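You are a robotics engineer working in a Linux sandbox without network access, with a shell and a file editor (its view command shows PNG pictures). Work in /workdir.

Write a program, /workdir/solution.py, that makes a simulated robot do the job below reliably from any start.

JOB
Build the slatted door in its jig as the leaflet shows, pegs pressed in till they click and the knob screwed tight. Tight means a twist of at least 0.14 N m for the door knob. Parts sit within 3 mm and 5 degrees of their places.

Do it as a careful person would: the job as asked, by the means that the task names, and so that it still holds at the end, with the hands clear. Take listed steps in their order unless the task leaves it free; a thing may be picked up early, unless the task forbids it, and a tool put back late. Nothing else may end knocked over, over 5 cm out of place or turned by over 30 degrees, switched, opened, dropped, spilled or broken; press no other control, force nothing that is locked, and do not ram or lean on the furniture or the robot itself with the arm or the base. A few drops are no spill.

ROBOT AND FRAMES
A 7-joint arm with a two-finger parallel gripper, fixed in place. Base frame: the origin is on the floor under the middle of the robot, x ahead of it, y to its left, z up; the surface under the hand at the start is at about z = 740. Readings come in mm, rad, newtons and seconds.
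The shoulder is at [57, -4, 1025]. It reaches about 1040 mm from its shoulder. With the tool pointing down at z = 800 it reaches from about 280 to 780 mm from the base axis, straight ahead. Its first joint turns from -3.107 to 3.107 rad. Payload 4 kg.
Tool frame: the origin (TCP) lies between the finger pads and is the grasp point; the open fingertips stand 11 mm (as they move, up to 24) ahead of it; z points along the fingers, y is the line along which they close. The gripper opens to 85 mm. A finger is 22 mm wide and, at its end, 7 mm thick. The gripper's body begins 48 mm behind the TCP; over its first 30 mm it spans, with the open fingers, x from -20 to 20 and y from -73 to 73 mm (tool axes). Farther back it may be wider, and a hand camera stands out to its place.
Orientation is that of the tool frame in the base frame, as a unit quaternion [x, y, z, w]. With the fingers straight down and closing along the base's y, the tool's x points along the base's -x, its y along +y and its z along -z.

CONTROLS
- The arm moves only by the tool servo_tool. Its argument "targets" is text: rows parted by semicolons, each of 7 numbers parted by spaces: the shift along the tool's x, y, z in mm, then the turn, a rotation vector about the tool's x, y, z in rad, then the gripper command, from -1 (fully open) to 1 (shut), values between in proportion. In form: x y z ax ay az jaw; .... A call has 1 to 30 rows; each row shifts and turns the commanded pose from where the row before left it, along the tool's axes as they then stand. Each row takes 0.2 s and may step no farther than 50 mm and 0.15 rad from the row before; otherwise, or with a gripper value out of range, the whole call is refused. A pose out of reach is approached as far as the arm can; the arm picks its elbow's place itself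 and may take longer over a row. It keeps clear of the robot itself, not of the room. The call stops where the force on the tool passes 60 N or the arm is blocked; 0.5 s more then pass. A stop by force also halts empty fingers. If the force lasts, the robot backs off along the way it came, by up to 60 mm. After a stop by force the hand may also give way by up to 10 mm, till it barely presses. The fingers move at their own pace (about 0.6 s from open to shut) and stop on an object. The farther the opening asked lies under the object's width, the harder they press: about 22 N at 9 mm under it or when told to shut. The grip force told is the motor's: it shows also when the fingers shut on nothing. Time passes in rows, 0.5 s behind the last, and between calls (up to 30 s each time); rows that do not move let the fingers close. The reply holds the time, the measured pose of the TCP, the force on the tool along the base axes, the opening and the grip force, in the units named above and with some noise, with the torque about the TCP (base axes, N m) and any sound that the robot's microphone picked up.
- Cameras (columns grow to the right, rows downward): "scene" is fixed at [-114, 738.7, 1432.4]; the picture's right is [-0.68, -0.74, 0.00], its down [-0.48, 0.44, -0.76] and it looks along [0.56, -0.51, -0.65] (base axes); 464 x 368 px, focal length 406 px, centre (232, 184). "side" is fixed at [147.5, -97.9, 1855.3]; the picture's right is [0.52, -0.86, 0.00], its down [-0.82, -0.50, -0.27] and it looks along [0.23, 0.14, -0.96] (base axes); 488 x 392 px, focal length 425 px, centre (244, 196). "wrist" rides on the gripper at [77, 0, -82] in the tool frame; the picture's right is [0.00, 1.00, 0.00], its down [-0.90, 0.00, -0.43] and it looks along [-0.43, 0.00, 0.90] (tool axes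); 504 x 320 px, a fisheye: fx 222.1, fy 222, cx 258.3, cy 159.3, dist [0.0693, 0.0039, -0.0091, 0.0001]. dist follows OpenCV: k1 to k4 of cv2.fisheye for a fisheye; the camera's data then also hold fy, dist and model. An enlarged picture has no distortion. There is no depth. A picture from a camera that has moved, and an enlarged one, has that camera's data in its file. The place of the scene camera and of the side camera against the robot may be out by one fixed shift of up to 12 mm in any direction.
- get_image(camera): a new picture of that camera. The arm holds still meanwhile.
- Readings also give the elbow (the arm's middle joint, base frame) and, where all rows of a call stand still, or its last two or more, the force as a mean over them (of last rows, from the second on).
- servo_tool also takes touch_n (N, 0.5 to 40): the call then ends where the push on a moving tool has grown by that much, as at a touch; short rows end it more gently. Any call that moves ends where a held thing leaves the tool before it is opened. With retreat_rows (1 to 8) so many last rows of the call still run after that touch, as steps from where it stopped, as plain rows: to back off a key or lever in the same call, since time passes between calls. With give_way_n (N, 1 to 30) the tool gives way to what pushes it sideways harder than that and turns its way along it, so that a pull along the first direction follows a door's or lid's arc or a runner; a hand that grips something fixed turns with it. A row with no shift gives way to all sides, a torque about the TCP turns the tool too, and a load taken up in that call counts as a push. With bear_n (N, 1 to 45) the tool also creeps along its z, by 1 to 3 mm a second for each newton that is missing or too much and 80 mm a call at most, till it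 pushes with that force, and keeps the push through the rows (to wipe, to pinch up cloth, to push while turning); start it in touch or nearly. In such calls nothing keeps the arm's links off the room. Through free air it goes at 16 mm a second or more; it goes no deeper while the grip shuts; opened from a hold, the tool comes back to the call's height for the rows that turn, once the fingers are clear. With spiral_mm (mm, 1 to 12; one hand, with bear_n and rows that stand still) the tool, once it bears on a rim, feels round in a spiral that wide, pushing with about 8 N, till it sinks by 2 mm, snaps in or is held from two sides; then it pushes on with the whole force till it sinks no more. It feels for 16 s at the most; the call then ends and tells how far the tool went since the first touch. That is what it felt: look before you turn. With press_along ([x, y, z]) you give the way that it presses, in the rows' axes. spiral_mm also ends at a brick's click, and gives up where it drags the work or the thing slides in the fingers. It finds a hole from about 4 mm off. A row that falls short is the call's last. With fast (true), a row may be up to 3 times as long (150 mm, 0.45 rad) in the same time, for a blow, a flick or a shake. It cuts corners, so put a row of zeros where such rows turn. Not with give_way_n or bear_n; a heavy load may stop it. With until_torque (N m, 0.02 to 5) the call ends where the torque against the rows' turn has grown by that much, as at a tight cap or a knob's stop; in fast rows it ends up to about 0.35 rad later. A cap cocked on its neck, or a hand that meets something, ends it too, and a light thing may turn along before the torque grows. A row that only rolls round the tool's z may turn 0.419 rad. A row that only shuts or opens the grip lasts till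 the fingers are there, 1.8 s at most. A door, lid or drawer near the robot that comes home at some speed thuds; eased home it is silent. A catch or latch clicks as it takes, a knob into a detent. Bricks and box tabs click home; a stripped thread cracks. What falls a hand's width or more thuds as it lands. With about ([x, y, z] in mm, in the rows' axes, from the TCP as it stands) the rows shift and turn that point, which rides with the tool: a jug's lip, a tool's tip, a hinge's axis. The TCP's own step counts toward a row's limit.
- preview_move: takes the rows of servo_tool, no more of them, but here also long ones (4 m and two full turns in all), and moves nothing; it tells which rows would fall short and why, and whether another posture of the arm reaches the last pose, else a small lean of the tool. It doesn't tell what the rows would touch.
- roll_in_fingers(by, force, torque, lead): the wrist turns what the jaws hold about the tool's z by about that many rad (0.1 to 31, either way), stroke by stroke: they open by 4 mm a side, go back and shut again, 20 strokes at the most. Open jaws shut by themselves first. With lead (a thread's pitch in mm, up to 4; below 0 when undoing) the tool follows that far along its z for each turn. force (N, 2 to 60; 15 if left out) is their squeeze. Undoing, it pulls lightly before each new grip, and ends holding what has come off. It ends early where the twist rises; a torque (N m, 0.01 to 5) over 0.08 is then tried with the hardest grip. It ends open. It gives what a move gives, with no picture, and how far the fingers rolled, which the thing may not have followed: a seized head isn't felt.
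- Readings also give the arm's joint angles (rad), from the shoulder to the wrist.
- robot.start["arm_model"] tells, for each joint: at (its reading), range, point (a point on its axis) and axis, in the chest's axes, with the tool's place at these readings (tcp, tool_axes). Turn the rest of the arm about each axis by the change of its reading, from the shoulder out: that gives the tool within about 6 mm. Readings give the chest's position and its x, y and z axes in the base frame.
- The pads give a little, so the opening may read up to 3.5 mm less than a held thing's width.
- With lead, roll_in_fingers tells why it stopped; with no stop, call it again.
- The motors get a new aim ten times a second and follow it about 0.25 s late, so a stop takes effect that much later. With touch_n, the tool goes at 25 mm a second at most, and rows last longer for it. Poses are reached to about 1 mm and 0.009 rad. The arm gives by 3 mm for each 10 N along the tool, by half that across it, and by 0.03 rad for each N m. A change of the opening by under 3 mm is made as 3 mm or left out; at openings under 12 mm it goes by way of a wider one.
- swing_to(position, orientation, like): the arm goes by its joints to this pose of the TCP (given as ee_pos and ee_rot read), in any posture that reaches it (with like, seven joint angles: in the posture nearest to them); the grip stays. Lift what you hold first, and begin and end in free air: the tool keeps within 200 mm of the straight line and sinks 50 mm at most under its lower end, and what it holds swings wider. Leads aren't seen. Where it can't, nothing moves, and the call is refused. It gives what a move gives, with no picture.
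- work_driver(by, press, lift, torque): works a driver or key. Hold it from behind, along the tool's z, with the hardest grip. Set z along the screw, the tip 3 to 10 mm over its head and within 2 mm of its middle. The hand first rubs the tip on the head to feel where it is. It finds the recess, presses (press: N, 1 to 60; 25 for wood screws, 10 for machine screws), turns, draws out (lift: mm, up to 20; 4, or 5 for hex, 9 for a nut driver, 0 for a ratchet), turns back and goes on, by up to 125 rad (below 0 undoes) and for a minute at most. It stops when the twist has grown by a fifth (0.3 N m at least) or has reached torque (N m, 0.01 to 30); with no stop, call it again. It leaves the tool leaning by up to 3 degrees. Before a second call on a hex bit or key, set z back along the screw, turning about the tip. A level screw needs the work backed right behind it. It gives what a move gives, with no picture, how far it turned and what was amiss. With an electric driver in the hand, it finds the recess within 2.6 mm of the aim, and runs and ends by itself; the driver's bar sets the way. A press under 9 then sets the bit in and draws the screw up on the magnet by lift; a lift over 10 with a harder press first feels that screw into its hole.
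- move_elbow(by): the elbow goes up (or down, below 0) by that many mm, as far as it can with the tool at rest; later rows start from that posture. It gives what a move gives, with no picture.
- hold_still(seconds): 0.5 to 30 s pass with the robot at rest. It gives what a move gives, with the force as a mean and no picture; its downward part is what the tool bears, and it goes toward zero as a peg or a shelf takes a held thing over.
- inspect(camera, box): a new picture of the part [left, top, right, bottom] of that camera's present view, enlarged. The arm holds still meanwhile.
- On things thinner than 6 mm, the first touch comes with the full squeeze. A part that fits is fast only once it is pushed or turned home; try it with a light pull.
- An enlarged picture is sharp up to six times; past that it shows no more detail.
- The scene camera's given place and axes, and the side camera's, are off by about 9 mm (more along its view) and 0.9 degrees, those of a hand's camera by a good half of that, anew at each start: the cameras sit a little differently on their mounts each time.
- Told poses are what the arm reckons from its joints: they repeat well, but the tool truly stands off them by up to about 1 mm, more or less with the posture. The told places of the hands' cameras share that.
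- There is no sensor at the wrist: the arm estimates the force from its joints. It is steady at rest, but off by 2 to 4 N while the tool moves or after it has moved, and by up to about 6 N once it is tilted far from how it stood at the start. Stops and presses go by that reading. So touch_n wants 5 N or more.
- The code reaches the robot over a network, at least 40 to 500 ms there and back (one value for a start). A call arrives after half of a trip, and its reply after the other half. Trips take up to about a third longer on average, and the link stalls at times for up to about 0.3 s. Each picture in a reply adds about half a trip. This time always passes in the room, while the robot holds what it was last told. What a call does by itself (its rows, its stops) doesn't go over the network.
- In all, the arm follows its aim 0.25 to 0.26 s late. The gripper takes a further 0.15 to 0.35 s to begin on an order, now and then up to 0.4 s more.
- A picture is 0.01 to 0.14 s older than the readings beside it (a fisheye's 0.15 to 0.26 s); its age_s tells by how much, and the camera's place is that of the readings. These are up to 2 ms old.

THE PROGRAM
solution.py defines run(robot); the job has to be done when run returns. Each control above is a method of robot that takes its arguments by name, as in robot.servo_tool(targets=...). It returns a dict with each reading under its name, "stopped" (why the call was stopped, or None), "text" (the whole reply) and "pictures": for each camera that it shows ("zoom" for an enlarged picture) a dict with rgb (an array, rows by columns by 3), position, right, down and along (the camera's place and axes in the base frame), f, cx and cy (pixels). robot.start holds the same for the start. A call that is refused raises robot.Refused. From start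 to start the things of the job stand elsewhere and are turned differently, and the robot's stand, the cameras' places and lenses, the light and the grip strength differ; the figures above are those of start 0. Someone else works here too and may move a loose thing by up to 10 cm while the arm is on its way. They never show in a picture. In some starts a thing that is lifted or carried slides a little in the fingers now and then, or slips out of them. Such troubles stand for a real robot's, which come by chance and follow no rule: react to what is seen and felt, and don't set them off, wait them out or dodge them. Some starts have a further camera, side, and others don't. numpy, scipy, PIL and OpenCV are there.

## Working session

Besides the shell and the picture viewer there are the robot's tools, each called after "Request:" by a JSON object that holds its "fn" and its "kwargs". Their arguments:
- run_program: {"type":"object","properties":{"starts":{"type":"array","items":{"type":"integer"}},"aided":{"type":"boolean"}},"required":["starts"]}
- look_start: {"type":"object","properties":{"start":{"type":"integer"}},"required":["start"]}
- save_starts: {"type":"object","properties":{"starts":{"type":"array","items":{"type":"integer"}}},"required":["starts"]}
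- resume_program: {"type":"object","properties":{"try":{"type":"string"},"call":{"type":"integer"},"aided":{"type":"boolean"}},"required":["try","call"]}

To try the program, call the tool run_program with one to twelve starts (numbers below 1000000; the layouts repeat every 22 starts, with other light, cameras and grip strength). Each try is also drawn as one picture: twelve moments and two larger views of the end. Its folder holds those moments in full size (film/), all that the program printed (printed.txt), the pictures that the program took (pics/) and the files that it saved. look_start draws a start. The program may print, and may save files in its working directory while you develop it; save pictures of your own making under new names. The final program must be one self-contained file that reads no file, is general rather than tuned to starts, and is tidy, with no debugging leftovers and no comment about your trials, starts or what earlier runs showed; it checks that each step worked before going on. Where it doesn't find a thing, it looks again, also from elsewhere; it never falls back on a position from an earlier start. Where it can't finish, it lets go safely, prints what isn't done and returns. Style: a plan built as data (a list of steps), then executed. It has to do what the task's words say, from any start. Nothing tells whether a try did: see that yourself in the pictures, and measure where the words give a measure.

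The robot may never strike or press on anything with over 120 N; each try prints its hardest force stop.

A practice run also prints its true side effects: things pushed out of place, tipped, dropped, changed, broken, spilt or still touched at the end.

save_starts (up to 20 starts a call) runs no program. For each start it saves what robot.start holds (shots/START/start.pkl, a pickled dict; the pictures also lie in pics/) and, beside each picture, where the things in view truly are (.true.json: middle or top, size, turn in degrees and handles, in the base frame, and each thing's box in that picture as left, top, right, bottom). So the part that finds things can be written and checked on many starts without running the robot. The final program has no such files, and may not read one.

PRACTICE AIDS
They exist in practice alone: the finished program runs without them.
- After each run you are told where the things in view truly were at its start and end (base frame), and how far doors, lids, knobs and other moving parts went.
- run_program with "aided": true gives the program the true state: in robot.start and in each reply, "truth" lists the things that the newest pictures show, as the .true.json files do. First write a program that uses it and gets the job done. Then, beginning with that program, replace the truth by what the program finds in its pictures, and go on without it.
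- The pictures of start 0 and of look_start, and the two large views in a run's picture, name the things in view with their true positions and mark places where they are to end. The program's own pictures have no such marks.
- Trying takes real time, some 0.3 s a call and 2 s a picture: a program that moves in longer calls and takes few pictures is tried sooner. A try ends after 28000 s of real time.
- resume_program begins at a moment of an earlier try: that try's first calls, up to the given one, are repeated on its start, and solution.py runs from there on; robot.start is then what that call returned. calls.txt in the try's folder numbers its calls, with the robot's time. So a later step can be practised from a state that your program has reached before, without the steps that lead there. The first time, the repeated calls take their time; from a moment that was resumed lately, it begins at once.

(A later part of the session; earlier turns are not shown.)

```bash
cd /workdir; cat dev/src/e_arm.py dev/src/f_bench.py
```

```text
# ---------------------------------------------------------------- the arm

SHOULDER = np.array([60.0, 0.0, 1025.0])
UPPER_ARM, FOREARM, WRIST_TO_TOOL = 420.8, 314.4, 309.5
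DOWN = turn(y=np.pi)
WIDE_OPEN = 85.2
COLUMN = Body(Shape([lathe(((0, 75), (420, 75)), sides=12)], spacing=40.0), shift(SHOULDER[0], 0, TABLE))


class Trouble(Exception):
    """Something did not go as meant; the step may be tried again."""


def posture(pose):
    """The joint angles that reach the pose with the elbow straight up."""
    wrist = pose[:3, 3] - WRIST_TO_TOOL * pose[:3, 2] - SHOULDER
    swivel = np.arctan2(wrist[1], wrist[0])
    elbow = np.arccos(np.clip((wrist @ wrist - UPPER_ARM ** 2 - FOREARM ** 2) / (2 * UPPER_ARM * FOREARM), -1, 1))
    lift = np.arctan2(np.hypot(*wrist[:2]), wrist[2])
    lift -= np.arctan2(FOREARM * np.sin(elbow), UPPER_ARM + FOREARM * np.cos(elbow))
    rest = turn(y=-lift - elbow) @ turn(z=-swivel) @ pose
    return np.array([swivel, lift, 0, elbow, -np.arctan2(rest[1, 2], rest[0, 2]),
                     np.arccos(rest[2, 2].clip(-1, 1)), -np.arctan2(-rest[2, 1], rest[2, 0])])


def leeway(pose):
    """How far the pose keeps the joints from their stops and the wrist from lining up."""
    q = posture(pose)
    return min(q[3] - 0.3, 2.47 - q[3], 2.5 - abs(q[4]), q[5] - 0.25, 1.97 - q[5], 2.75 - abs(q[6]))


def stance(pose):
    """A pose as reach, bearing and height from the shoulder's axis, two leans and a spin."""
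    x, y = pose[:2, 3] - SHOULDER[:2]
    local = turn(z=-np.arctan2(y, x)) @ pose
    axis = np.cross(-UP, local[:3, 2])
    lean = unit(axis) * np.arctan2(np.linalg.norm(axis), -local[2, 2])
    near = posture(pose)[6] + np.pi
    spin = near + wrap(heading(turn(*-lean) @ local @ DOWN) - near)
    return np.array([np.hypot(x, y), np.arctan2(y, x), pose[2, 3], lean[0], lean[1], spin])


def from_stance(values):
    reach, bearing, z, sideways, inward, spin = values
    return flat(*SHOULDER[:2], z, bearing) @ shift(reach) @ turn(sideways, inward) @ turn(z=spin) @ DOWN


def sweep(stances, step=36.0):
    """Poses, a row apart, along a way through the stances that starts and ends gently."""
    path = []
    for a, b in zip(stances, stances[1:]):
        probes = [from_stance(a + (b - a) * share) for share in np.linspace(0, 1, 5)]
        rows = max(max(gap / step, angle / 0.125) for gap, angle in map(apart, probes, probes[1:])) * 4
        if rows > 0.01:
            path += [from_stance(a + (b - a) * share) for share in eased(rows)]
    return path


def eased(rows):
    steps = np.r_[0.5, np.ones(max(0, int(np.ceil(rows)) - 1)), 0.5]
    return steps.cumsum() / steps.sum()


def straight(a, b, step):
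    gap, angle = apart(a, b)
    return [between(a, b, share) for share in eased(max(gap / step, angle / min(0.125, 0.012 * step)))]


def clearance(poses, opening, things, load=None, enough=25.0):
    """The least gap that the arm, and a load in its hand, keeps from the things and the table."""
    poses = np.array(poses)
    movers = [(hand_shape(round(opening)), poses)] + ([(load.shape, poses @ load.pose)] if load else [])
    least = enough
    for shape, places in movers:
        points = (shape.outline @ places[:, :3, :3].transpose(0, 2, 1) + places[:, None, :3, 3]).reshape(-1, 3)
        least = min(least, points[:, 2].min() - TABLE)
        low = points[points[:, 2] < TABLE + 70 + enough]
        for thing in (*things, COLUMN):
            tall = thing.shape.radius > 220
            local = carry(inverse(thing.pose), points if tall else low)
            local = local[((local > thing.shape.low - enough) & (local < thing.shape.high + enough)).all(1)]
            if len(local):
                into = np.linalg.inv(places) @ thing.pose
                corners = thing.shape.corners @ into[:, :3, :3].transpose(0, 2, 1) + into[:, None, :3, 3]
                least = min(least, thing.shape.gap(local).min(), shape.gap(corners).min())
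    forearms = np.vstack([np.linspace(elbow_for(pose), carry(pose, -WRIST_TO_TOOL * UP), 10) for pose in poses[::2]])
    gaps = [thing.shape.gap(carry(inverse(thing.pose), forearms)).min() - 65 for thing in things if thing.shape is LEAFLET]
    return min([least, *gaps])


def elbow_for(pose):
    swivel, lift = posture(pose)[:2]
    return SHOULDER + carry(turn(z=swivel) @ turn(y=lift), UPPER_ARM * UP)


def plan_way(start, goal, opening, things, load=None):
    """The lowest way from one pose to another that keeps clear of the things."""
    a, b = stance(start), stance(goal)
    wanted = min(18.0, 0.8 * clearance([start, goal], opening, things, load))
    ways = []
    for rise, reach in sorted(product((0, 35, 80, 150, 240, 330), (900, 560, 450, 350)), key=lambda w: w[0] - w[1] / 3):
        high = [np.r_[end[:2], max(a[2], b[2]) + rise, end[3:]] for end in (a, b)]
        drawn = [np.r_[np.clip(end[0], 330, reach), end[1:3], 0, 0, end[5]] for end in high]
        for vias in ([[], high] if reach == 900 else [[high[0], *drawn, high[1]], drawn]):
            path = sweep([a, *vias, b]) or [goal]
            joints = np.array([posture(pose) for pose in (start, *path)])
            if min(map(leeway, path)) > min(leeway(start), leeway(goal), 0) - 0.08 and abs(np.diff(joints, axis=0)).max() < 0.75:
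                gap = clearance(path, opening, things, load)
                if gap >= wanted:
                    return path
                ways.append((gap, path))
    gap, path = max(ways, key=lambda way: way[0], default=(0, None))
    if gap < min(3.0, wanted / 2) or path is None:
        raise Trouble("no clear way")
    return path


class Arm:
    """Sends the tool along paths of poses, and keeps track of the pose that it was last told."""

    def __init__(self, robot):
        self.robot, self.jaw, self.heard = robot, -1.0, ""
        self.read(robot.start)
        self.aim = self.pose

    def read(self, reply):
        self.pose = frame(reply["ee_pos"], Rotation.from_quat(reply["ee_rot"]).as_matrix())
        self.opening, self.force = reply["grip_width"], np.array(reply["ft_force"])
        self.joints, self.elbow = np.array(reply["joint angles"]), np.array(reply["elbow"])
        self.stopped, self.text = reply.get("stopped"), reply.get("text", "")
        self.heard += self.text

    def follow(self, path, **options):
        """Runs the path and tells whether it came to its end."""
        for first in range(0, len(path), 30):
            part = path[first:first + 30]
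            rows = [[*to_motion(inverse(a) @ b), self.jaw] for a, b in zip([self.aim, *part], part)]
            self.read(self.robot.servo_tool(targets=";".join(" ".join(f"{v:.5f}" for v in row) for row in rows), **options))
            gap, angle = apart(self.pose, part[-1])
            if self.stopped or "bear_n" in options or gap > 20 or angle > 0.1:
                self.aim = self.pose
                return False
            self.aim = part[-1]
        return True

    def move(self, path):
        """Runs a path through free air, and comes to rest."""
        if not self.follow([*path, path[-1]]):
            raise Trouble(f"the arm stopped short ({self.stopped})")
        self.aim = between(self.aim, self.pose, 0.5)

    def journey(self, path):
        """Runs a long path in legs, after each of which the elbow is put back up."""
        turned = abs(np.diff([posture(pose)[[0, 6]] for pose in (self.aim, *path)], axis=0)).sum(1).cumsum()
        legs = 1 + int(turned[-1] / 2.4)
        ends = [0, *np.searchsorted(turned, turned[-1] * np.arange(1, legs) / legs), len(path)]
        for first, last in zip(ends, ends[1:]):
            if last > first:
                self.move(path[first:last])
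                self.lift_elbow()

    def lift_elbow(self):
        if np.linalg.norm(self.elbow - elbow_for(self.pose)) > 110:
            self.read(self.robot.move_elbow(by=200))
            self.aim = self.pose
            log("elbow", self.joints, posture(self.pose))

    @property
    def wound_up(self):
        """Whether the joints stand quite otherwise than the ways are planned for."""
        return abs(self.joints - posture(self.pose))[[0, 2, 4, 6]].max() > 2.0

    def line(self, goal, step=20.0):
        self.move(straight(self.aim, goal, step))

    def feel(self, goal, step, force):
        """Moves toward the goal until the tool is pushed back; tells whether it got there."""
        return self.follow(straight(self.aim, goal, step), touch_n=force)

    def set_jaw(self, opening):
        """The opening that the fingers take with the next rows."""
        self.jaw = float(np.clip(1 - 2 * opening / WIDE_OPEN, -1, 1))

    def grip(self, opening):
        self.set_jaw(opening)
        self.follow([self.aim] * 2)

    def swing(self, goal):
        self.read(self.robot.swing_to(position=goal[:3, 3].tolist(), like=posture(goal).tolist(),
                                      orientation=Rotation.from_matrix(goal[:3, :3]).as_quat().tolist()))
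        self.aim = self.pose


# ---------------------------------------------------------------- what is where

STOCK = [JIG, LEAFLET, BLOCK, KNOB_STILE, HINGE_STILE, NARROW_RAIL, WIDE_RAIL, STRIP, STRIP] + [SLAT] * 7
SMALL_STOCK = [PEG] * 4 + [KNOB]
FIXED = (1e-3,) * 3 + (1e-5,) * 3
SEATED = (0.7, 0.7, 0.1, 0.0007, 0.0007, 0.004)
FREE = (3, 3, 4, 0.05, 0.05, 0.05)
GRIPPED, SLID = (1.0, 0.4, 0.7, 0.004, 0.01, 0.004), (10, 0.4, 6, 0.004, 0.2, 0.004)
STRAYED = (20, 20, 0.7, 0.01, 0.01, 0.2)
SLIDES = [shift(x, 0, z) @ turn(y=pitch) for x, z, pitch in (
    (0, 0, 0), (0, 5, 0), (0, 0, 0.15), (0, 0, -0.15), (7, 0, 0), (-7, 0, 0), (0, 0, 0.3), (0, 0, -0.3))]
SURVEY_BOX, NEAR_BOX = [110, 0, 406, 290], [98, 0, 418, 320]
BEARINGS = np.linspace(1.35, -1.35, 6)
FAR, NEAR = (500, 1100, -0.44), (420, 1020, 0.0)  # the reach, height and lean from which the table is looked over
HAUNTS = [carry(flat(*SHOULDER[:2], TABLE, bearing), (reach, 0, 0))
          for reach, count in ((370, 5), (630, 7)) for bearing in np.linspace(-1.1, 1.1, count)]


def lookout(bearing, reach, height, lean):
    return from_stance([reach, bearing, height, 0, lean, np.pi])


def bearing_of(point):
    return np.arctan2(*(point - SHOULDER)[1::-1])


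def overlooking(point, spin):
    """The tool's pose, spun from its usual heading, in which the camera looks straight down on the point."""
    return flat(*point[:2], TABLE + 250, bearing_of(point) + np.pi + spin) @ DOWN @ turn(y=0.44) @ shift(-34, 0, 0)


def viewpoints(point, mount, things):
    """Up to three poses of the tool, far apart, in which the camera looks at the point from above."""
    options, poses = [], []
    for tilt, side, spin in product((0.42, 0.21, 0.63), ANY_TURN, (0, -0.8, 0.8)):
        axes = turn(z=bearing_of(point) + side) @ turn(y=tilt) @ turn(z=spin - side - np.pi / 2) @ turn(x=np.pi)
        pose = frame(point) @ axes @ shift(0, 45, -290) @ inverse(mount)
        joints = posture(pose)
        if leeway(pose) > 0.1:
            options.append((min(leeway(pose), 0.4) + min(joints[1], 0.4) - 0.15 * abs(joints[6]) - abs(tilt - 0.42), pose))
    for _, pose in sorted(options, key=lambda option: -option[0]):
        wide = all(np.linalg.norm((pose @ mount - other @ mount)[:2, 3]) > 150 for other in poses)
        if wide and len(poses) < 3 and clearance([pose], WIDE_OPEN, things) > 20:
            poses.append(pose)
    return sorted(poses, key=lambda pose: posture(pose)[6])


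class Bench:
    """The things on the table as the wrist camera has shown them."""

    def __init__(self, robot, arm):
        self.robot, self.arm, self.things, self.load = robot, arm, [], None
        self.fisheye = robot.start["pictures"]["wrist"]
        self.told_mount = inverse(arm.pose) @ self.camera_pose(self.fisheye)
        self.lens = Lens(self.told_mount)
        self.drift, self.room = np.eye(4), None

    @staticmethod
    def camera_pose(picture):
        axes = np.array([picture[name] for name in ("right", "down", "along")]).T
        return frame(picture["position"], Rotation.from_matrix(axes).as_matrix())

    def all(self, shape, built=None):
        return [thing for thing in self.things if thing.shape is shape and built in (None, thing.built)]

    @property
    def jig(self):
        return self.all(JIG)[0]

    @property
    def standing(self):
        return [thing for thing in self.things if not thing.held]

    def picture(self, region=NEAR_BOX):
        picture = self.robot.inspect(camera="wrist", box=region)["pictures"]["zoom"]
        tool = frame(self.arm.pose[:3, 3], (self.camera_pose(picture) @ inverse(self.told_mount))[:3, :3])
        opening = self.load.width if self.load else self.arm.opening
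        return View(picture, tool, Body(hand_shape(round(opening, 1)), np.eye(4), FIXED, held=True), self.lens)

    def close_up(self, point, size):
        """A picture of so many mm round a point."""
        seen = carry(inverse(self.arm.pose @ self.lens.mount), point)
        angle = np.arctan2(np.hypot(*seen[:2]), seen[2])
        angle *= 1 + sum(k * angle ** (2 * n + 2) for n, k in enumerate(self.fisheye["dist"]))
        pixel = unit(seen[:2]) * angle * self.fisheye["f"] + (self.fisheye["cx"], self.fisheye["cy"])
        half = min(size / 2 / np.linalg.norm(seen) * self.fisheye["f"], 150)
        pixel = pixel.clip(half, np.array(self.fisheye["rgb"].shape[1::-1]) - half)
        return self.picture([int(v) for v in (*(pixel - half), *(pixel + half))])

    def travel(self, goal):
        arm = self.arm
        opening = self.load.width if self.load else max(arm.opening, WIDE_OPEN * (1 - arm.jaw) / 2)
        if arm.wound_up:
            log("unwind", arm.joints, posture(arm.pose))
            arm.follow(plan_way(arm.aim, lookout(bearing_of(arm.aim[:3, 3]), 450, 1120, 0), opening, self.standing, self.load))
            arm.swing(lookout(bearing_of(arm.aim[:3, 3]), 450, 1120, 0))
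        arm.journey(plan_way(arm.aim, goal, opening, self.standing, self.load))

    def overview(self, poses):
        """Pictures of the table from those poses of the tool."""
        views = []
        for pose in poses:
            self.travel(pose)
            views.append(self.picture(SURVEY_BOX))
        return views

    def lookouts(self, stand):
        """Poses that overlook the table from one end to the other, beginning on the side where the hand is."""
        return [lookout(bearing, *stand) for bearing in BEARINGS * (1 if self.arm.pose[1, 3] > 0 else -1)]

    def look_round(self, point):
        """Pictures of the place round a point, from several sides."""
        reach = np.clip(np.hypot(*(point - SHOULDER)[:2]), 290, 720)
        point = carry(flat(*SHOULDER[:2], TABLE + 25, bearing_of(point)), (reach, 0, 0))
        views = []
        for pose in viewpoints(point, self.lens.mount, self.standing):
            self.travel(pose)
            views.append(self.close_up(point, 340))
        return views

    def calibrate(self, views, reaches):
        """Fits the camera's place on the tool, together with the fingers and the things."""
        for view in views:
            view.hand = views[0].hand
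        fit(views, [*self.things, views[0].hand], reaches=reaches, calibrate=True)

    def survey(self):
        """Looks over the whole table, calibrates the camera and finds the things."""
        arm, self.things = self.arm, []
        arm.line(shift(z=max(0.0, 1130 - arm.pose[2, 3])) @ arm.aim, 30)
        poses = self.lookouts(FAR)
        arm.swing(raised(poses[0], 30))
        views = self.overview(poses)
        self.calibrate(views, (12, 8, 4, 2, 1))
        self.things = find(views, STOCK, [], 2.5)
        self.calibrate(views, (6, 3, 1.5, 1))
        self.complete(views)
        if self.missing():
            views += self.overview(self.lookouts(NEAR))
            self.complete(views)
        if not self.all(JIG):
            raise Trouble("the jig is not to be seen")
        self.orient_jig(views)
        spins = (-np.pi / 2, np.pi / 2)[::1 if arm.pose[1, 3] < 0 else -1]
        views += self.overview([overlooking(self.jig.centre, spin) for spin in spins])
        self.calibrate(views, (3, 1.5, 1))
        self.complete(views)
        self.jig.pose = flat(*self.jig.pose[:2, 3], TABLE + JIG_FLOOR, heading(self.jig.pose))
        self.jig.built = True
        self.room = ConvexHull(np.vstack([carry(thing.pose, thing.shape.corners)[:, :2] for thing in self.things])).equations

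    def missing(self, stock=STOCK + SMALL_STOCK):
        framed = FRAME_PLACES if self.all(FRAME) else ()
        return [shape for shape in dict.fromkeys(stock) if shape not in framed
                for _ in range(stock.count(shape) - len(self.all(shape)))]

    def complete(self, views, least=0.6):
        """Adds the things that are still missing, where the views show them at rest."""
        for stock in (STOCK, SMALL_STOCK):
            self.things += find(views, self.missing(stock), self.things, least=least)
        slats = self.all(SLAT, built=False)
        if len(slats) == 7 and not self.all(RACK):
            middle = np.mean([slat.centre for slat in slats], axis=0)
            self.things.append(Body(RACK, flat(*middle[:2], TABLE, heading(slats[0].pose) + np.pi / 2)))

    def gather(self, views):
        """Adds the parts that are still missing, however they lie, from views far apart."""
        for shape in self.missing() if len(views) > 1 else ():
            rated = find_fallen(views, shape, self.things) if shape in HANDLING else []
            log("fallen", NAMES[shape], [v.n for v in views], *["%.2f %s up %s" % (r, b.centre, b.pose[2, :3]) for r, b in rated[:2]])
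            if rated and rated[0][0] > 0.66:
                body = rated[0][1]
                if shape is KNOB and body.pose[2, 2] > 0.994:
                    body.pose = frame(body.centre - shape.middle)
                height = carry(body.pose, shape.corners)[:, 2].min() - TABLE
                body.pose = raised(body.pose, -height if abs(height) < 2.5 else 0)
                body.play, body.fallen = STRAYED, True
                self.things.append(body)

    def search(self, shape, point):
        """Looks for a missing part round the point, then over the whole table, and then from near everywhere."""
        self.arm.set_jaw(WIDE_OPEN)
        wanted = len(self.all(shape)) + 1
        for place in (point, None, *sorted(HAUNTS, key=lambda haunt: np.linalg.norm(haunt - point))):
            views = self.overview(self.lookouts(FAR)) if place is None else self.look_round(place)
            if place is not None:
                self.gather(views)
            before = len(self.things)
            for body in [thing for thing in self.things if not thing.built and thing.shape is not RACK]:
                self.confirm(views, body)
            shifted = len(self.things) < before
            self.complete(views, 0.85)
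            if place is not None and shifted:
                self.gather(views)
            log("search", [v.n for v in views], "missing", [NAMES[s] for s in self.missing()])
            if len(self.all(shape)) >= wanted:
                return

    def lose(self, body):
        """Forgets where a part is, and searches for it."""
        point = carry(body.at(self.arm.pose), body.shape.middle)
        self.things.remove(body)
        self.load = None
        self.search(body.shape, point)

    def confirm(self, views, body):
        """Follows a loose thing that has shifted a little, and forgets one that the views contradict."""
        trial, others = body.double(), [thing for thing in self.things if thing is not body]
        if sum(view.agreement(trial, others)[1] > 0.6 * fully_seen(body.shape) for view in views) > 1:
            fit(views, [trial], others, (4, 2, 1))
            shares, counts = np.array([view.agreement(trial, others, 1.0) for view in views]).T
            log("confirm", NAMES[body.shape], shares, counts, mo(inverse(body.pose) @ trial.pose))
            if shares @ counts > 0.55 * counts.sum():
                body.pose = trial.pose
            else:
                self.things.remove(body)

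    def orient_jig(self, views):
        """Turns the jig's frame so that the red fence is on its knob side."""
        def redness(y):
            points = carry(self.jig.pose, [(x, y, FENCE) for x in np.linspace(-135, 135, 28)])
            values = []
            for view in views:
                pixels = view.pixels(points)
                columns, rows = pixels[view.inside(pixels)].astype(int).T
                values += list(view.toned(WALNUT)[rows, columns])
            return np.percentile(values or [0], 75)

        if redness(120) > redness(-120):
            self.jig.pose = self.jig.pose @ turn(z=np.pi)

    def join_frame(self):
        """From now on the stiles and rails are taken as one rigid thing."""
        self.things = [thing for thing in self.things if thing.shape not in FRAME_PLACES]
        self.things.append(Body(FRAME, self.jig.pose, SEATED))
        self.things[-1].built = True

    def spot(self, body):
        """Looks at a loose part from near; tells whether it lies about where it was."""
        view = self.close_up(body.centre, 2 * body.shape.radius + 70)
        trial = body.double()
        others = [thing for thing in self.things if thing is not body]
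        fit([view], [trial], others, (5, 2.5, 1.2, 0.7))
        share, count = view.agreement(trial, others)
        log("spot", NAMES[body.shape], view.n, "%.2f/%d" % (share, count), mo(inverse(body.pose) @ trial.pose))
        if share < 0.6:
            found = [] if body.fallen else find([view], [body.shape], others, least=0.8)
            if not found:
                return False
            trial = found[0]
        body.pose, self.drift = trial.pose, view.told @ inverse(view.tool)
        return True

    def gauge_door(self, view):
        """Fits the door's frame to the view, and notes how the arm's reckoning differs from the bench's here."""
        parts = [part for shape in (FRAME, *FRAME_PLACES) for part in self.all(shape, built=True)]
        before = [p.pose for p in parts]
        fit([view], parts, self.things, (4, 2, 1, 0.6))
        self.drift = view.told @ inverse(view.tool)
        log("door", view.n, "drift", mo(inverse(view.tool) @ view.told), *["%s %.2f/%d %s" % (NAMES[p.shape][:4], *view.agreement(p, self.things), (inverse(b) @ p.pose)[:3, 3]) for p, b in zip(parts, before) if view.agreement(p, self.things)[1]])

    def gauge_load(self, view):
        """Finds how the held part sits between the pads; that it has slid or swivelled has to show clearly."""
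        body = self.load
        others = [thing for thing in self.things if thing is not body]
        pads = shift(z=tip_length(body.width) - 6)

        def tried(slid, play, reaches):
            trial = Body(body.shape, pads @ slid @ inverse(pads) @ body.pose, play, held=True)
            trial.tone = ANY_TONE if body.shape in HEADS else body.tone
            fit([view], [trial], others, reaches)
            return view.agreement(trial, others, 0.5)[0], trial.pose

        share, pose = tried(np.eye(4), GRIPPED, (2, 1.2, 0.8))
        shares, best = [share], max(share + 0.08, 0.6 if body.shape in HEADS else 0.8)
        for slid in SLIDES:
            share, other = tried(slid, SLID, (5, 2.5, 1.2, 0.8)) if best < 0.9 else (0.0, None)
            shares.append(share)
            if share > best:
                best, pose = share, other
        log("held", view.n, np.array([x for x in shares if x]), mo(inverse(pads) @ pose @ inverse(body.pose) @ pads))
        body.pose = pose
```

```bash
cd /workdir; cat dev/src/g_grips.py
```

```text
# ---------------------------------------------------------------- grips and ways in

# bites: how much of a part's height the pads may cover; offsets: of the grip along the part;
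# twins: turns that leave the part the same; way: its way in, as height over the seat, shift along x and y, pitch
# and roll, so that it meets one edge after another; shorts: heights over the seat at which it may be let go;
# caught: the height under which the seat has hold of it; guard: the force that ends the way;
# release: how far each finger opens to let it go; overrun: how far past its short it is led, if it touches nothing.
Handling = namedtuple("Handling", "bites offsets twins way shorts caught guard release overrun", defaults=(4.0, 0.0))
END_FOR_END, ALL_ROUND = [turn(z=angle) for angle in HALF_TURNS], [turn(z=angle) for angle in ANY_TURN]


def either_face(shape):
    return [frame(shape.middle) @ turn(x=roll) @ twin @ frame(-shape.middle) for roll in HALF_TURNS for twin in END_FOR_END]


def stile_handling(inward):
    way = [(34, 0, 0, 0), (18, -1.5, 2 * inward, 0.025), (10.5, -1.5, 2 * inward, 0.025), (10.5, 1.2, 2 * inward, 0.025),
           (6.5, 1.0, 2 * inward, 0), (5, 0, 0, 0)]
    return Handling((15, 10), (-2, -20, 18, -42, 36), [np.eye(4)], way, (0,), 4, 20, overrun=2)


RAIL_WAY = [(48, 0, 0, 0), (23, -1.5, 1.5, 0.04), (15, -1.5, 1.5, 0.04), (15, 1.2, 1.5, 0.04), (12.3, 1.0, 1.5, 0),
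            (12.3, 0, -0.2, 0)]
RAIL_HANDLING = Handling((15, 10), (0, -22, 22, -40, 40), END_FOR_END, RAIL_WAY, (0,), 4, 20, overrun=2)
SLAT_WAY = [(60, 0, 0, 0), (50, -2, 1, 0.1), (33, -2, 1, 0.1), (32, 0.4, 1, 0.1), (26.5, 0.9, 1, 0.03), (24.5, 0.3, 0.7, 0)]
HANDLING = {
    KNOB_STILE: stile_handling(1),
    HINGE_STILE: stile_handling(-1),
    NARROW_RAIL: RAIL_HANDLING,
    WIDE_RAIL: RAIL_HANDLING,
    PEG: Handling((12,), (0,), ALL_ROUND, [(42, 0, 0, 0), (30, 0, 0, 0)], (12, 15), 19.5, 10),
    SLAT: Handling((11, 8, 5), (0, -15, 15, -32, 32, -46, 46, -60, 60), either_face(SLAT), SLAT_WAY,
                   (3, 7, 11, 15, 19, 23.5), 27, 15),
    STRIP: Handling((8,), (0, -22, 22, -40, 40), either_face(STRIP), [(28, 0, 0, 0), (13, 0, 0, 0)], (0,), 6, 10, overrun=2),
    KNOB: Handling((11,), (0,), ALL_ROUND, [(28, 0, 0, 0), (15, 0, 0, 0)], (3,), 8, 6),
}
# A slat that lay flat is held by its edges.  It goes in until the lower finger touches, and slides on by its weight.
BY_THE_EDGES = HANDLING[SLAT]._replace(way=[(z, x, 1.5 * y, pitch, -0.08) for z, x, y, pitch in SLAT_WAY],
                                       shorts=(31,), release=2.2, overrun=9)
HEADS = {PEG: (0.0, 17.6, 7.55), KNOB: (20.5, 30.0, 6.5)}  # height, width and how far the pads reach under the middle
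LOOK_HEIGHT = 55.0
LEANS = np.arange(-6, 7) * 0.16
Grip = namedtuple("Grip", "cost tool width away")
Choice = namedtuple("Choice", "merit tool width away spare twin how short")


def lead(shape, short, x=0.0, y=0.0, pitch=0.0, roll=0.0):
    """A point of a part's way in, as its pose in the frame of its seat."""
    return shift(x, y, short + shape.low[2]) @ turn(y=pitch) @ turn(x=roll) @ shift(z=-shape.low[2])


def way_end(shape, how, short):
    return lead(shape, short) if how is not BY_THE_EDGES else lead(shape, short, *how.way[-1][1:])


def pinch(point, yaw, lean, width, bite):
    """The tool's pose that has the pads' lowest corner at the point's level and their touching part over it."""
    axes = (turn(z=yaw) @ turn(y=lean) @ DOWN)[:3, :3]
    pad = box(np.linspace(-11, 11, 12), (0,), tip_length(width) - np.arange(36)) @ axes.T
    lowest = pad[:, 2].min()
    touching = pad[pad[:, 2] < lowest + bite].mean(0)
    return frame(point - np.r_[touching[:2], lowest], axes)


def bar_grips(body):
    """Grips across a long part, on whichever face it lies."""
    how = HANDLING[body.shape]
    for roll in (turn(x=quarter * np.pi / 2) for quarter in range(4)):
        base, corners = body.pose @ roll, carry(inverse(roll), np.vstack(body.shape.pieces))
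        (_, near, foot), (_, far, top) = corners.min(0), corners.max(0)
        bites = {min(bite, top - foot - 1) for bite in how.bites} if base[2, 2] > 0.55 else ()
        for yaw, offset, bite, lean in product(HALF_TURNS, how.offsets, bites, LEANS):
            tool = base @ pinch(np.array([offset, (near + far) / 2, top - bite]), yaw, lean, far - near, bite)
            yield Grip(4 * abs(lean) + abs(offset) / 25 + 0.4 * (how.bites[0] - bite), tool, far - near, base[:3, 2])


def head_grips(body):
    """Grips across the head of a peg or the knob, leaning toward its axis."""
    (height, width, depth), axis = HEADS[body.shape], body.pose[:3, 2]
    point = carry(body.pose, (0, 0, height)) - depth * UP
    for yaw, lean in product(np.arctan2(axis[1], axis[0]) + np.array(ANY_TURN if abs(axis[2]) > 0.98 else HALF_TURNS), LEANS):
        tool = pinch(point, yaw, lean, width, HANDLING[body.shape].bites[0])
        slant = np.arccos(np.clip(-tool[:3, 2] @ axis, -1, 1))
        yield Grip(4 * max(0, slant - 0.65) + 4 * max(0, abs(lean) - 0.75) + 0.3 * abs(lean), tool, width, UP)


def rough_grips(body):
    """Grips from any side: good enough to move a peg or the knob to a better spot."""
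    corners, axis = carry(body.pose, body.shape.corners), body.pose[:3, 2]
    middle = carry(body.pose, (0, 0, body.shape.corners[:, 2].mean() / (2 if body.shape is PEG else 1)))
    for skew, offset, lean in product(np.arange(24) * np.pi / 12, (0, -6, 6), LEANS[::2]):
        yaw = np.arctan2(axis[1], axis[0]) + skew
        axes = turn(z=yaw)[:3, :3]
        across = (corners - middle) @ axes[:, 1]
        point = middle + axes @ (offset, (across.min() + across.max()) / 2, 0)
        tool = pinch(np.r_[point[:2], max(corners[:, 2].min() + 1.8, middle[2] - 9)], yaw, lean, np.ptp(across), 12)
        cost = 2 * abs(lean) + abs(offset) / 4 + 2 * abs(np.sin(2 * skew)) + 12 * (body.shape is KNOB)
        yield Grip(cost, tool, np.ptp(across), UP)


def choose(body, seat, things, near=None):
    """The best grip on the body with which it can be put on the seat (if one is given), or None."""
    others = [thing for thing in things if thing is not body]
    grips = list(head_grips(body) if body.shape in HEADS else bar_grips(body))
    if body.shape in HEADS and seat is None:
        grips += rough_grips(body)
    if near is not None:
        grips = [grip._replace(cost=grip.cost - 2 * alike(near, grip.tool, 12, 0.12)) for grip in grips]
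    best = None
    for cost, tool, width, away in sorted(grips, key=lambda grip: grip.cost):
        if best and best.merit >= 5.2 + 4.5 * (seat is not None) - cost:
            break
        way = [frame(by * away) @ tool for by in (0, 10, 25, LOOK_HEIGHT)]
        ease = min(leeway(way[0]), leeway(way[-1]))
        if ease < 0:
            continue
        gap, spare = max((min(clearance(way, width + 2 * spare, others, enough=5), spare,
                              5 * clearance(way[:1], width + 2 * spare, [body], enough=5)), spare) for spare in (2.5, 4, 7))
        for twin in HANDLING[body.shape].twins if gap > 0.5 else ():
            hold = inverse(body.pose @ twin) @ tool
            merit, how, short = (0.0, None, 0.0) if seat is None else placing(body.shape, hold, width, seat, others)
            merit += min(gap, 3) + spare / 10 + 5 * min(ease, 0.3) - cost
            if short is not None and (best is None or merit > best.merit):
                best = Choice(merit, tool, width, away, spare, twin, how, short)
    return best


def placing(shape, hold, width, seat, others):
    """The merit (4.5 at most) of putting a part on the seat with the tool at hold in its frame, how, and where to let go."""
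    by_edges = shape is SLAT and hold[1, 2] > 0.9
    how = BY_THE_EDGES if by_edges else HANDLING[shape]
    if by_edges or hold[2, 2] < (-0.999 if shape is KNOB else -0.56):
        ease = min(leeway(seat @ way_end(shape, how, by) @ hold) for by in (how.shorts[0], how.way[0][0]))
        for number, short in enumerate(how.shorts if ease > 0 else ()):
            way = [seat @ way_end(shape, how, by) @ hold for by in (short, short + 8, how.way[0][0])]
            gap = min(clearance(way, width + 2 * how.release, others, enough=4), clearance(way[:1], width, others, enough=4))
            if gap > 1.0:
                return min(gap, 3) / 2 + 7.5 * min(ease, 0.4) - 0.3 * number, how, short
    return 0.0, None, None


def shove_for(body, things, room):
    """The first and last pose of the shut fingers that push a part to where it can be gripped, or None."""
    others, corners = [thing for thing in things if thing is not body], carry(body.pose, body.shape.corners)
    angles = ANY_TURN if body.shape in HEADS else heading(body.pose) + np.array(HALF_TURNS)
    for distance, angle in product((30, 60, 100, 150), angles):
        way = np.array([np.cos(angle), np.sin(angle), 0])
        stages = [Body(body.shape, frame(by * way) @ body.pose) for by in np.linspace(0, distance, 6)[1:]]
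        on_table = (room[:, :2] @ stages[-1].centre[:2] + room[:, 2] < -15).all()
        if not on_table or any(overlap(stage, thing) for stage in stages for thing in others):
            continue
        rear = corners[corners @ way < (corners @ way).min() + 8]
        point = np.r_[rear.mean(0)[:2], rear[:, 2].min() + 1.8 + tip_length(0)]
        for spin in np.arange(4) * np.pi / 2:
            line = [flat(*point + by * way, angle + spin) @ DOWN for by in np.linspace(-21, distance - 9, 8)]
            poses = [raised(line[0], by) for by in (15, 30, LOOK_HEIGHT)] + line + [raised(line[-1], LOOK_HEIGHT)]
            if min(map(leeway, poses)) > 0 and clearance(poses, 0, others, enough=5) > 0.5:
                if choose(stages[-1], None, others):
                    return line[0], line[-1]
                break
    return None


def awry(shape, pose):
    """By what angle a part in this pose is off a way of lying in which it can be taken for its seat."""
    if shape in HEADS:
        return abs(np.arccos(pose[2, 2].clip(-1, 1)) - np.arccos(shape.rest[2, 2]))
    return np.arccos(min(1.0, abs(pose[2, 1:3]).max() if shape is SLAT else abs(pose[2, 2]) if shape is STRIP else pose[2, 2]))


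def misplacement(body, seat):
    """How far the body's corners lie from the seat, for the best of its twins; and that twin's pose."""
    corners = body.shape.corners
    poses = [body.pose @ twin for twin in HANDLING[body.shape].twins]
    if body.shape in HEADS:
        corners, poses = corners * UP, [body.pose]
    errors = [np.linalg.norm(carry(pose, corners) - carry(seat, corners), axis=1).max() for pose in poses]
    return min(errors), poses[np.argmin(errors)]
```

```bash
cd /workdir; cat dev/src/h_job.py
```

```text
# ---------------------------------------------------------------- the job

NUDGES = [(0, 0), (0, 0), (1, 0.7), (-1, -0.7)]
ATTEMPTS = 8
TOLERANCE = 3.0
KNOB_TORQUE, THREAD_PITCH = 0.2, 1.0


class Builder:
    """Carries out the steps of the plan."""

    def __init__(self, robot):
        self.robot, self.arm = robot, Arm(robot)
        self.bench = Bench(robot, self.arm)
        self.vacated, self.choice = [], None

    def seat(self, step):
        return self.bench.all(step.base, built=True)[0].pose @ step.place

    # -- taking a part

    def fetch(self, step):
        """Takes a part for the step; one that lies awkwardly is first pushed clear, or turned round on a free spot."""
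        bench, seat = self.bench, self.seat(step)
        for _ in range(ATTEMPTS):
            if not bench.all(step.shape, built=False):
                bench.search(step.shape, self.arm.pose[:3, 3])
            loose = sorted(bench.all(step.shape, built=False), key=lambda body: np.hypot(*body.centre[:2]))
            if not any(self.take_one([body for body in loose if body.fallen == fallen], seat) for fallen in (True, False)):
                raise Trouble("no such part can be reached" if loose else "no such part is to be seen")
            if bench.load:
                return

    def take_one(self, bodies, seat):
        """Takes one of the bodies for the seat or else brings one into a better position; tells whether it could."""
        bench = self.bench
        for target, body in product((seat, None), bodies):
            choice = choose(body, target, bench.standing)
            if choice:
                self.grasp(body, target, choice)
                self.arm.line(frame(LOOK_HEIGHT * self.choice.away) @ self.arm.aim, 12)
                if target is None:
                    self.restage(seat)
                return True
        for body in bodies:
            ends = shove_for(body, bench.standing, bench.room)
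            if ends:
                self.shove(body, *ends)
                return True
        return False

    def grasp(self, body, seat, choice):
        """Looks at the part from above its grip, goes down and closes the fingers on it."""
        bench, arm = self.bench, self.arm
        arm.set_jaw(max(60, choice.width + 20))
        for _ in range(3):
            hover = frame(LOOK_HEIGHT * choice.away) @ choice.tool
            bench.travel(hover)
            if not bench.spot(body):
                bench.lose(body)
                raise Trouble("the part was not where it had been")
            choice = choose(body, seat, bench.standing, choice.tool)
            if choice is None:
                raise Trouble("the part has shifted out of reach")
            if alike(frame(LOOK_HEIGHT * choice.away) @ choice.tool, hover, 20, 0.2):
                break
        log("choice %.1f" % choice.merit, np.array([choice.width, choice.spare, choice.short]), "stance", stance(choice.tool), "q", posture(choice.tool))
        tool = bench.drift @ choice.tool
        above = frame((HANDLING[body.shape].bites[0] + 12) * choice.away) @ tool
        arm.set_jaw(choice.width + 2 * choice.spare)
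        arm.move(straight(arm.aim, above, 14) + [above] * 2)
        if not arm.feel(tool, 5, 10) and apart(arm.pose, tool)[0] > 2.5:
            raise Trouble("the fingers met something")
        arm.grip(0)
        log("gripped", arm.opening, "err", mo(inverse(tool) @ arm.pose), arm.force)
        if not (holds(arm.opening, choice.width) if seat is not None else arm.opening > 3):
            raise Trouble("the fingers did not close on the part")
        if body.shape in FRAME_PLACES and not body.fallen:
            self.vacated += list(carry(body.pose, [(x, 0, 0) for x in (-70, 0, 70)]))
        body.pose = inverse(choice.tool) @ body.pose @ choice.twin
        body.held, body.width = True, choice.width if holds(arm.opening, choice.width) else arm.opening
        bench.load, self.choice = body, choice

    def shove(self, body, first, last):
        """Pushes a part along with the shut fingers, and looks where it has gone."""
        bench, arm = self.bench, self.arm
        log("shove", first[:3, 3], last[:3, 3])
        arm.set_jaw(0)
        bench.travel(raised(first, LOOK_HEIGHT))
        arm.line(raised(first, 25), 12)
        if arm.feel(first, 5, 8) or apart(arm.pose, first)[0] < 2.5:
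            arm.feel(frame((last - first)[:3, 3]) @ arm.aim, 5, 10)
            body.pose = frame(np.r_[(arm.pose - first)[:2, 3], 0]) @ body.pose
        arm.line(frame(3 * unit((first - last)[:3, 3]) + 10 * UP) @ arm.aim, 8)
        arm.line(raised(arm.aim, LOOK_HEIGHT), 12)
        bench.lose(body)

    def restage(self, seat):
        """Lays the held part on a spot that the frame's parts have left, as near as may be to lying ready for the seat."""
        bench, body = self.bench, self.bench.load
        options = []
        for lean, roll in product(LEANS, (0,) if body.shape in HEADS else (0, -0.87, 0.87)):
            tilted = turn(y=lean) @ turn(x=roll) @ DOWN
            lying = tilted @ body.pose
            tilted = frame(np.r_[-carry(lying, body.shape.middle)[:2], -carry(lying, body.shape.corners)[:, 2].min()]) @ tilted
            options.append((awry(body.shape, lying) + 0.1 * abs(lean) + 0.1 * abs(roll), tilted))
        for _, tilted in sorted(options, key=lambda option: option[0])[:6]:
            tool = self.free_spot(tilted, seat)
            if tool is not None:
                break
        else:
            raise Trouble("there is no spot to lay the part on")
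        bench.travel(raised(tool, 30))
        self.arm.feel(raised(tool, -1.5), 3, 6)
        self.let_go(-tool[:3, 2] if body.shape not in HEADS else UP, 4)
        bench.lose(body)

    def free_spot(self, tilted, seat):
        """The tool's pose, tilted so, that puts the load where it has most room and can be taken again; or None."""
        bench, body = self.bench, self.bench.load
        options = []
        for point, yaw in product(self.vacated, np.arange(8) * np.pi / 4):
            tool = flat(*point[:2], TABLE, yaw) @ tilted
            trial = Body(body.shape, tool @ body.pose)
            if min(leeway(tool), leeway(raised(tool, LOOK_HEIGHT))) > 0.1 and not any(overlap(trial, b) for b in bench.standing):
                if clearance([raised(tool, 5)], body.width + 8, bench.standing) > 1:
                    room = clearance([raised(tool, 60)], body.width + 14, bench.standing, body, enough=70)
                    options.append((abs(stance(tool)[0] - 450) - 10 * room, trial, tool))
        options.sort(key=lambda option: option[0])
        rated = [(0.0, tool) for _, _, tool in options[:1]]
        for _, trial, tool in options[:24] if options and awry(body.shape, options[0][1].pose) < 0.2 else ():
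            choice = choose(trial, seat, bench.standing)
            log("stage", trial.centre, choice and choice.merit)
            rated.append((choice.merit if choice else 0.0, tool))
            if rated[-1][0] > 9:
                break
        return max(rated, key=lambda pair: pair[0], default=(0.0, None))[1]

    # -- putting it in

    def let_go(self, way_out, release):
        """Opens the fingers and draws them back; the part is taken to stay where it is."""
        bench, arm, body = self.bench, self.arm, self.bench.load
        arm.grip(max(arm.opening, body.width + 2 * release))
        body.pose, body.held, bench.load = inverse(bench.drift) @ arm.pose @ body.pose, False, None
        arm.line(frame(45 * way_out) @ arm.aim, 12)

    def load_view(self):
        body = self.bench.load
        return self.bench.close_up(carry(self.arm.pose, body.centre), 90) if body.shape in HEADS else self.bench.picture()

    def insert(self, step):
        """Leads the held part into its seat, as far as the fingers can go with it."""
        bench, arm, body, how = self.bench, self.arm, self.bench.load, self.choice.how
        for nudge in NUDGES if how else ():
            bench.travel(self.seat(step) @ lead(body.shape, *how.way[0]) @ inverse(body.pose))
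            view = self.load_view()
            bench.gauge_load(view)
            bench.gauge_door(bench.picture() if body.shape in HEADS else view)
            seat, hold = bench.drift @ self.seat(step), inverse(body.pose)
            way = [seat @ shift(*nudge) @ lead(body.shape, *point) @ hold for point in how.way[1:]]
            way.append(seat @ way_end(body.shape, how, self.choice.short - how.overrun) @ hold)
            arm.line(way[0], 8)
            arm.follow([pose for a, b in zip(way, way[1:]) for pose in straight(a, b, 1.8)], touch_n=how.guard)
            log("down", arm.force, mo(inverse(seat) @ arm.pose @ body.pose), arm.stopped and arm.stopped[:60])
            if not holds(arm.opening, body.width):
                raise Trouble("the part slipped out of the fingers")
            bench.gauge_load(self.load_view())
            corners, lying = body.shape.corners, inverse(seat) @ arm.pose @ body.pose
            proud = (carry(lying, corners) - corners)[:, 2].max()
            log("proud %.1f" % proud, "short", self.choice.short)
            if proud < how.caught:
                return
            arm.line(frame((how.way[0][0] - lying[2, 3]) * seat[:3, 2]) @ arm.aim, 8)
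        self.choice = self.choice._replace(how=None)
        self.restage(self.seat(step))
        raise Trouble("the part did not go in as it was held")

    def lying_in(self, step, within):
        """A loose part that lies on the step's seat already, or None."""
        return next((body for body in self.bench.all(step.shape, built=False)
                     if not body.held and misplacement(body, self.seat(step))[0] < within), None)

    def bring_in(self, step, within=TOLERANCE):
        """Gets a part into the step's seat and lets it go, unless one lies there."""
        body = self.lying_in(step, within)
        if body:
            body.pose = misplacement(body, self.seat(step))[1]
            self.arm.set_jaw(WIDE_OPEN)
            self.bench.travel(overlooking(body.centre, 0))
            return body
        if not self.bench.load:
            self.fetch(step)
        body = self.bench.load
        self.insert(step)
        way_out = self.seat(step)[:3, 2]
        if self.choice.how is BY_THE_EDGES:
            way_out = 0.15 * way_out - self.arm.aim[:3, 2]
        self.let_go(way_out, self.choice.how.release)
        return body

    def misfit(self, step, body):
        """Looks at a part that was let go; returns how far it lies off its seat."""
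        bench, seat = self.bench, self.seat(step)
        self.arm.grip(max(self.arm.opening, 40) if body.shape is SLAT else WIDE_OPEN)
        view = bench.picture()
        bench.gauge_door(view)
        others, rated = [thing for thing in bench.things if thing is not body], []
        for pose in (seat, body.pose):
            trial = Body(body.shape, pose, FREE)
            trial.tone = ANY_TONE if body.shape in HEADS else body.tone
            fit([view], [trial], others, (3, 1.5, 0.8))
            rated.append((view.agreement(trial, others)[0], trial.pose))
            log("check", view.n, "%.2f/%d" % view.agreement(trial, others), mo(inverse(seat) @ trial.pose))
        share, pose = max(rated, key=lambda pair: pair[0])
        if share < 0.65:
            return np.inf
        body.pose = pose
        return misplacement(body, seat)[0]

    def press(self, step, offset, force):
        """Pushes the shut fingertips along the way in to a point of the seat; returns how far short of it they stop."""
        bench, arm = self.bench, self.arm
        point, others = carry(self.seat(step), offset), [thing for thing in bench.standing if thing.shape is not step.shape]
        out = self.seat(step)[:3, 2]
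        tools = [frame(point + tip_length(0) * UP, (turn(z=yaw) @ DOWN)[:3, :3]) for yaw in ANY_TURN]
        tool = max(tools, key=lambda tool: min(leeway(tool), 0.5) - 0.2 * apart(tool, arm.aim)[1]
                   + clearance([frame(by * out) @ tool for by in (3, 15, 40)], 0, others, enough=10) / 10)
        arm.set_jaw(0)
        bench.travel(frame(35 * out) @ tool)
        bench.gauge_door(bench.picture())
        tool = bench.drift @ frame(carry(self.seat(step), offset) - point) @ tool
        arm.feel(frame(-(0.3 * force + 3) * out) @ tool, 2.0, force)
        short = (arm.pose - tool)[:3, 3] @ out
        log("press", arm.force, (arm.pose - tool)[:3, 3], arm.stopped and arm.stopped[:40])
        arm.line(raised(arm.aim, 35), 12)
        return short

    def accept(self, step, body, misfit):
        """Counts the part as built if it lies in its seat, and else finds out where it is."""
        log("misfit %.1f" % misfit)
        if misfit > TOLERANCE:
            self.bench.lose(body)
            body = self.lying_in(step, TOLERANCE)
            if not body:
                raise Trouble("the part is not in its place")
            body.pose = misplacement(body, self.seat(step))[1]
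        body.built, body.fallen, body.play = True, False, SEATED

    # -- the kinds of step

    def look(self, step):
        self.bench.survey()

    def lay(self, step):
        body = self.bring_in(step)
        self.accept(step, body, self.misfit(step, body))

    def drive(self, step):
        """Sets a peg in its hole and presses it home."""
        body = self.bring_in(step)
        misfit = self.misfit(step, body)
        if misfit > HANDLING[PEG].caught + 2:
            self.bench.lose(body)
            body = self.lying_in(step, HANDLING[PEG].caught + 2)
            if not body:
                raise Trouble("the peg does not stand in its hole")
        self.arm.heard = ""
        for force in (40, 50):
            short = self.press(step, (0, 0, PEG_TOP), force)
            if "snap" in self.arm.heard:
                break
        body.pose = self.seat(step) @ shift(z=max(short, 0.0))
        if short > 1.5:
            raise Trouble("the peg did not click home")
        self.accept(step, body, self.misfit(step, body))

    def join(self, step):
        self.bench.join_frame()

    def slot(self, step):
        """Puts a slat in its grooves, and pushes it down them if it sticks."""
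        body = self.bring_in(step)
        misfit = self.misfit(step, body)
        offset = (inverse(self.seat(step)) @ body.pose)[:3, 3]
        if TOLERANCE < misfit < HANDLING[SLAT].caught - 4 and np.hypot(*offset[:2]) < 2.5 < offset[2]:
            self.press(step, (0, 0, 16), 8)
            misfit = self.misfit(step, body)
        self.accept(step, body, misfit)

    def pin(self, step):
        """Lays a strip over its pins and presses it down on both."""
        body = self.bring_in(step)
        misfit = self.misfit(step, body)
        if misfit < HANDLING[STRIP].caught + 1:
            for x in (-PIN_X, PIN_X):
                self.press(step, (x, 0, 10), 25)
            misfit = self.misfit(step, body)
        self.accept(step, body, misfit)

    def screw(self, step):
        """Sets the knob on its stud and turns it until it is tight."""
        bench, arm, seat = self.bench, self.arm, self.seat(step)
        body = self.lying_in(step, HANDLING[KNOB].caught)
        if body:
            choice = choose(body, seat, bench.standing)
            if not choice:
                raise Trouble("the knob cannot be gripped on its stud")
            self.grasp(body, seat, choice)
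        else:
            if not bench.load:
                self.fetch(step)
            body = bench.load
            self.insert(step)
        for _ in range(5):
            arm.read(self.robot.roll_in_fingers(by=31, lead=THREAD_PITCH, torque=KNOB_TORQUE))
            arm.aim = arm.pose
            log("roll", mo(inverse(bench.drift @ seat) @ arm.pose @ body.pose), arm.stopped, arm.joints)
            if arm.stopped:
                break
        tight = "torque asked for" in (arm.stopped or "")
        self.let_go(UP, 7)
        misfit = self.misfit(step, body)
        if not tight:
            bench.lose(body)
            raise Trouble("the knob did not come tight")
        self.accept(step, body, misfit)

    # -- carrying on after trouble

    def recover(self):
        """Brings the hand back into free air, and searches for a part that it no longer holds."""
        bench, arm = self.bench, self.arm
        arm.follow([arm.aim] * 2)
        lost = bench.load if bench.load and not holds(arm.opening, bench.load.width) else None
        if lost or not bench.load:
            arm.grip(min(max(arm.opening, lost.width if lost else 0) + 8, WIDE_OPEN))
        if lost:
            lost.pose, lost.held, bench.load = arm.pose @ lost.pose, False, None
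        height = TABLE + 120 - arm.pose[2, 3]
        if height > 1:
            back = frame(-min(height, 20) * arm.aim[:3, 2]) @ arm.aim
            arm.follow(straight(arm.aim, back, 10) + straight(back, raised(back, height), 10))
        arm.lift_elbow()
        if lost:
            bench.lose(lost)

    def carry_out(self, step):
        """Tries a step until it has worked; tells whether it has."""
        for attempt in range(ATTEMPTS):
            try:
                if attempt:
                    self.recover()
                step.action(self, step)
                return True
            except (Trouble, self.robot.Refused) as trouble:
                print(f"{step.name}: {trouble}")
        return False

    def withdraw(self):
        """Puts down what the hand holds, and takes the hand away from the work."""
        bench, arm = self.bench, self.arm
        try:
            if bench.load and holds(arm.opening, bench.load.width):
                bench.travel(raised(self.choice.tool, LOOK_HEIGHT))
                arm.feel(self.choice.tool, 5, 8)
                self.let_go(self.choice.away, 4)
            arm.set_jaw(WIDE_OPEN)
            bench.travel(lookout(0, *NEAR))
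        except (Trouble, self.robot.Refused) as trouble:
            print(f"taking the hand away: {trouble}")


def holds(opening, width):
    return -3.8 < opening - width < 1.5


def slat_place(k):
    return shift(MIDDLE_X + k * SLAT_PITCH, 0, SLAT_Z) @ turn(y=np.pi / 2 - SLANT) @ turn(z=-np.pi / 2)


# Each part goes to a place in the frame of its base; the place's z is the way by which it comes in.
Step = namedtuple("Step", "name action shape base place", defaults=(None, None, None))
PLAN = [
    Step("find the jig and the parts", Builder.look),
    Step("lay the knob stile", Builder.lay, KNOB_STILE, JIG, FRAME_PLACES[KNOB_STILE]),
    Step("lay the hinge stile", Builder.lay, HINGE_STILE, JIG, FRAME_PLACES[HINGE_STILE]),
    Step("lay the narrow rail", Builder.lay, NARROW_RAIL, JIG, FRAME_PLACES[NARROW_RAIL]),
    Step("lay the wide rail", Builder.lay, WIDE_RAIL, JIG, FRAME_PLACES[WIDE_RAIL]),
    *[Step(f"press in peg {n}", Builder.drive, PEG, rail, shift(x, 0, THICKNESS + 4))
      for n, (rail, x) in enumerate(product((NARROW_RAIL, WIDE_RAIL), (-STILE_Y, STILE_Y)), 1)],
    Step("take the frame as one piece", Builder.join),
    *[Step(f"put in slat {k + 4}", Builder.slot, SLAT, FRAME, slat_place(k)) for k in range(-3, 4)],
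    Step("pin on the hinge side's cover strip", Builder.pin, STRIP, FRAME, shift(MIDDLE_X, STILE_Y - PIN_Y, THICKNESS)),
    Step("pin on the knob side's cover strip", Builder.pin, STRIP, FRAME, shift(MIDDLE_X, PIN_Y - STILE_Y, THICKNESS)),
    Step("screw on the knob", Builder.screw, KNOB, FRAME, shift(MIDDLE_X, STUD_Y - STILE_Y, THICKNESS)),
]


def run(robot):
    cv2.setNumThreads(1)
    builder = Builder(robot)
    left = list(PLAN)
    while left and builder.carry_out(left[0]):
        left.pop(0)
    builder.withdraw()
    print("Not done: " + "; ".join(step.name for step in left) if left else "The door is built.")
```

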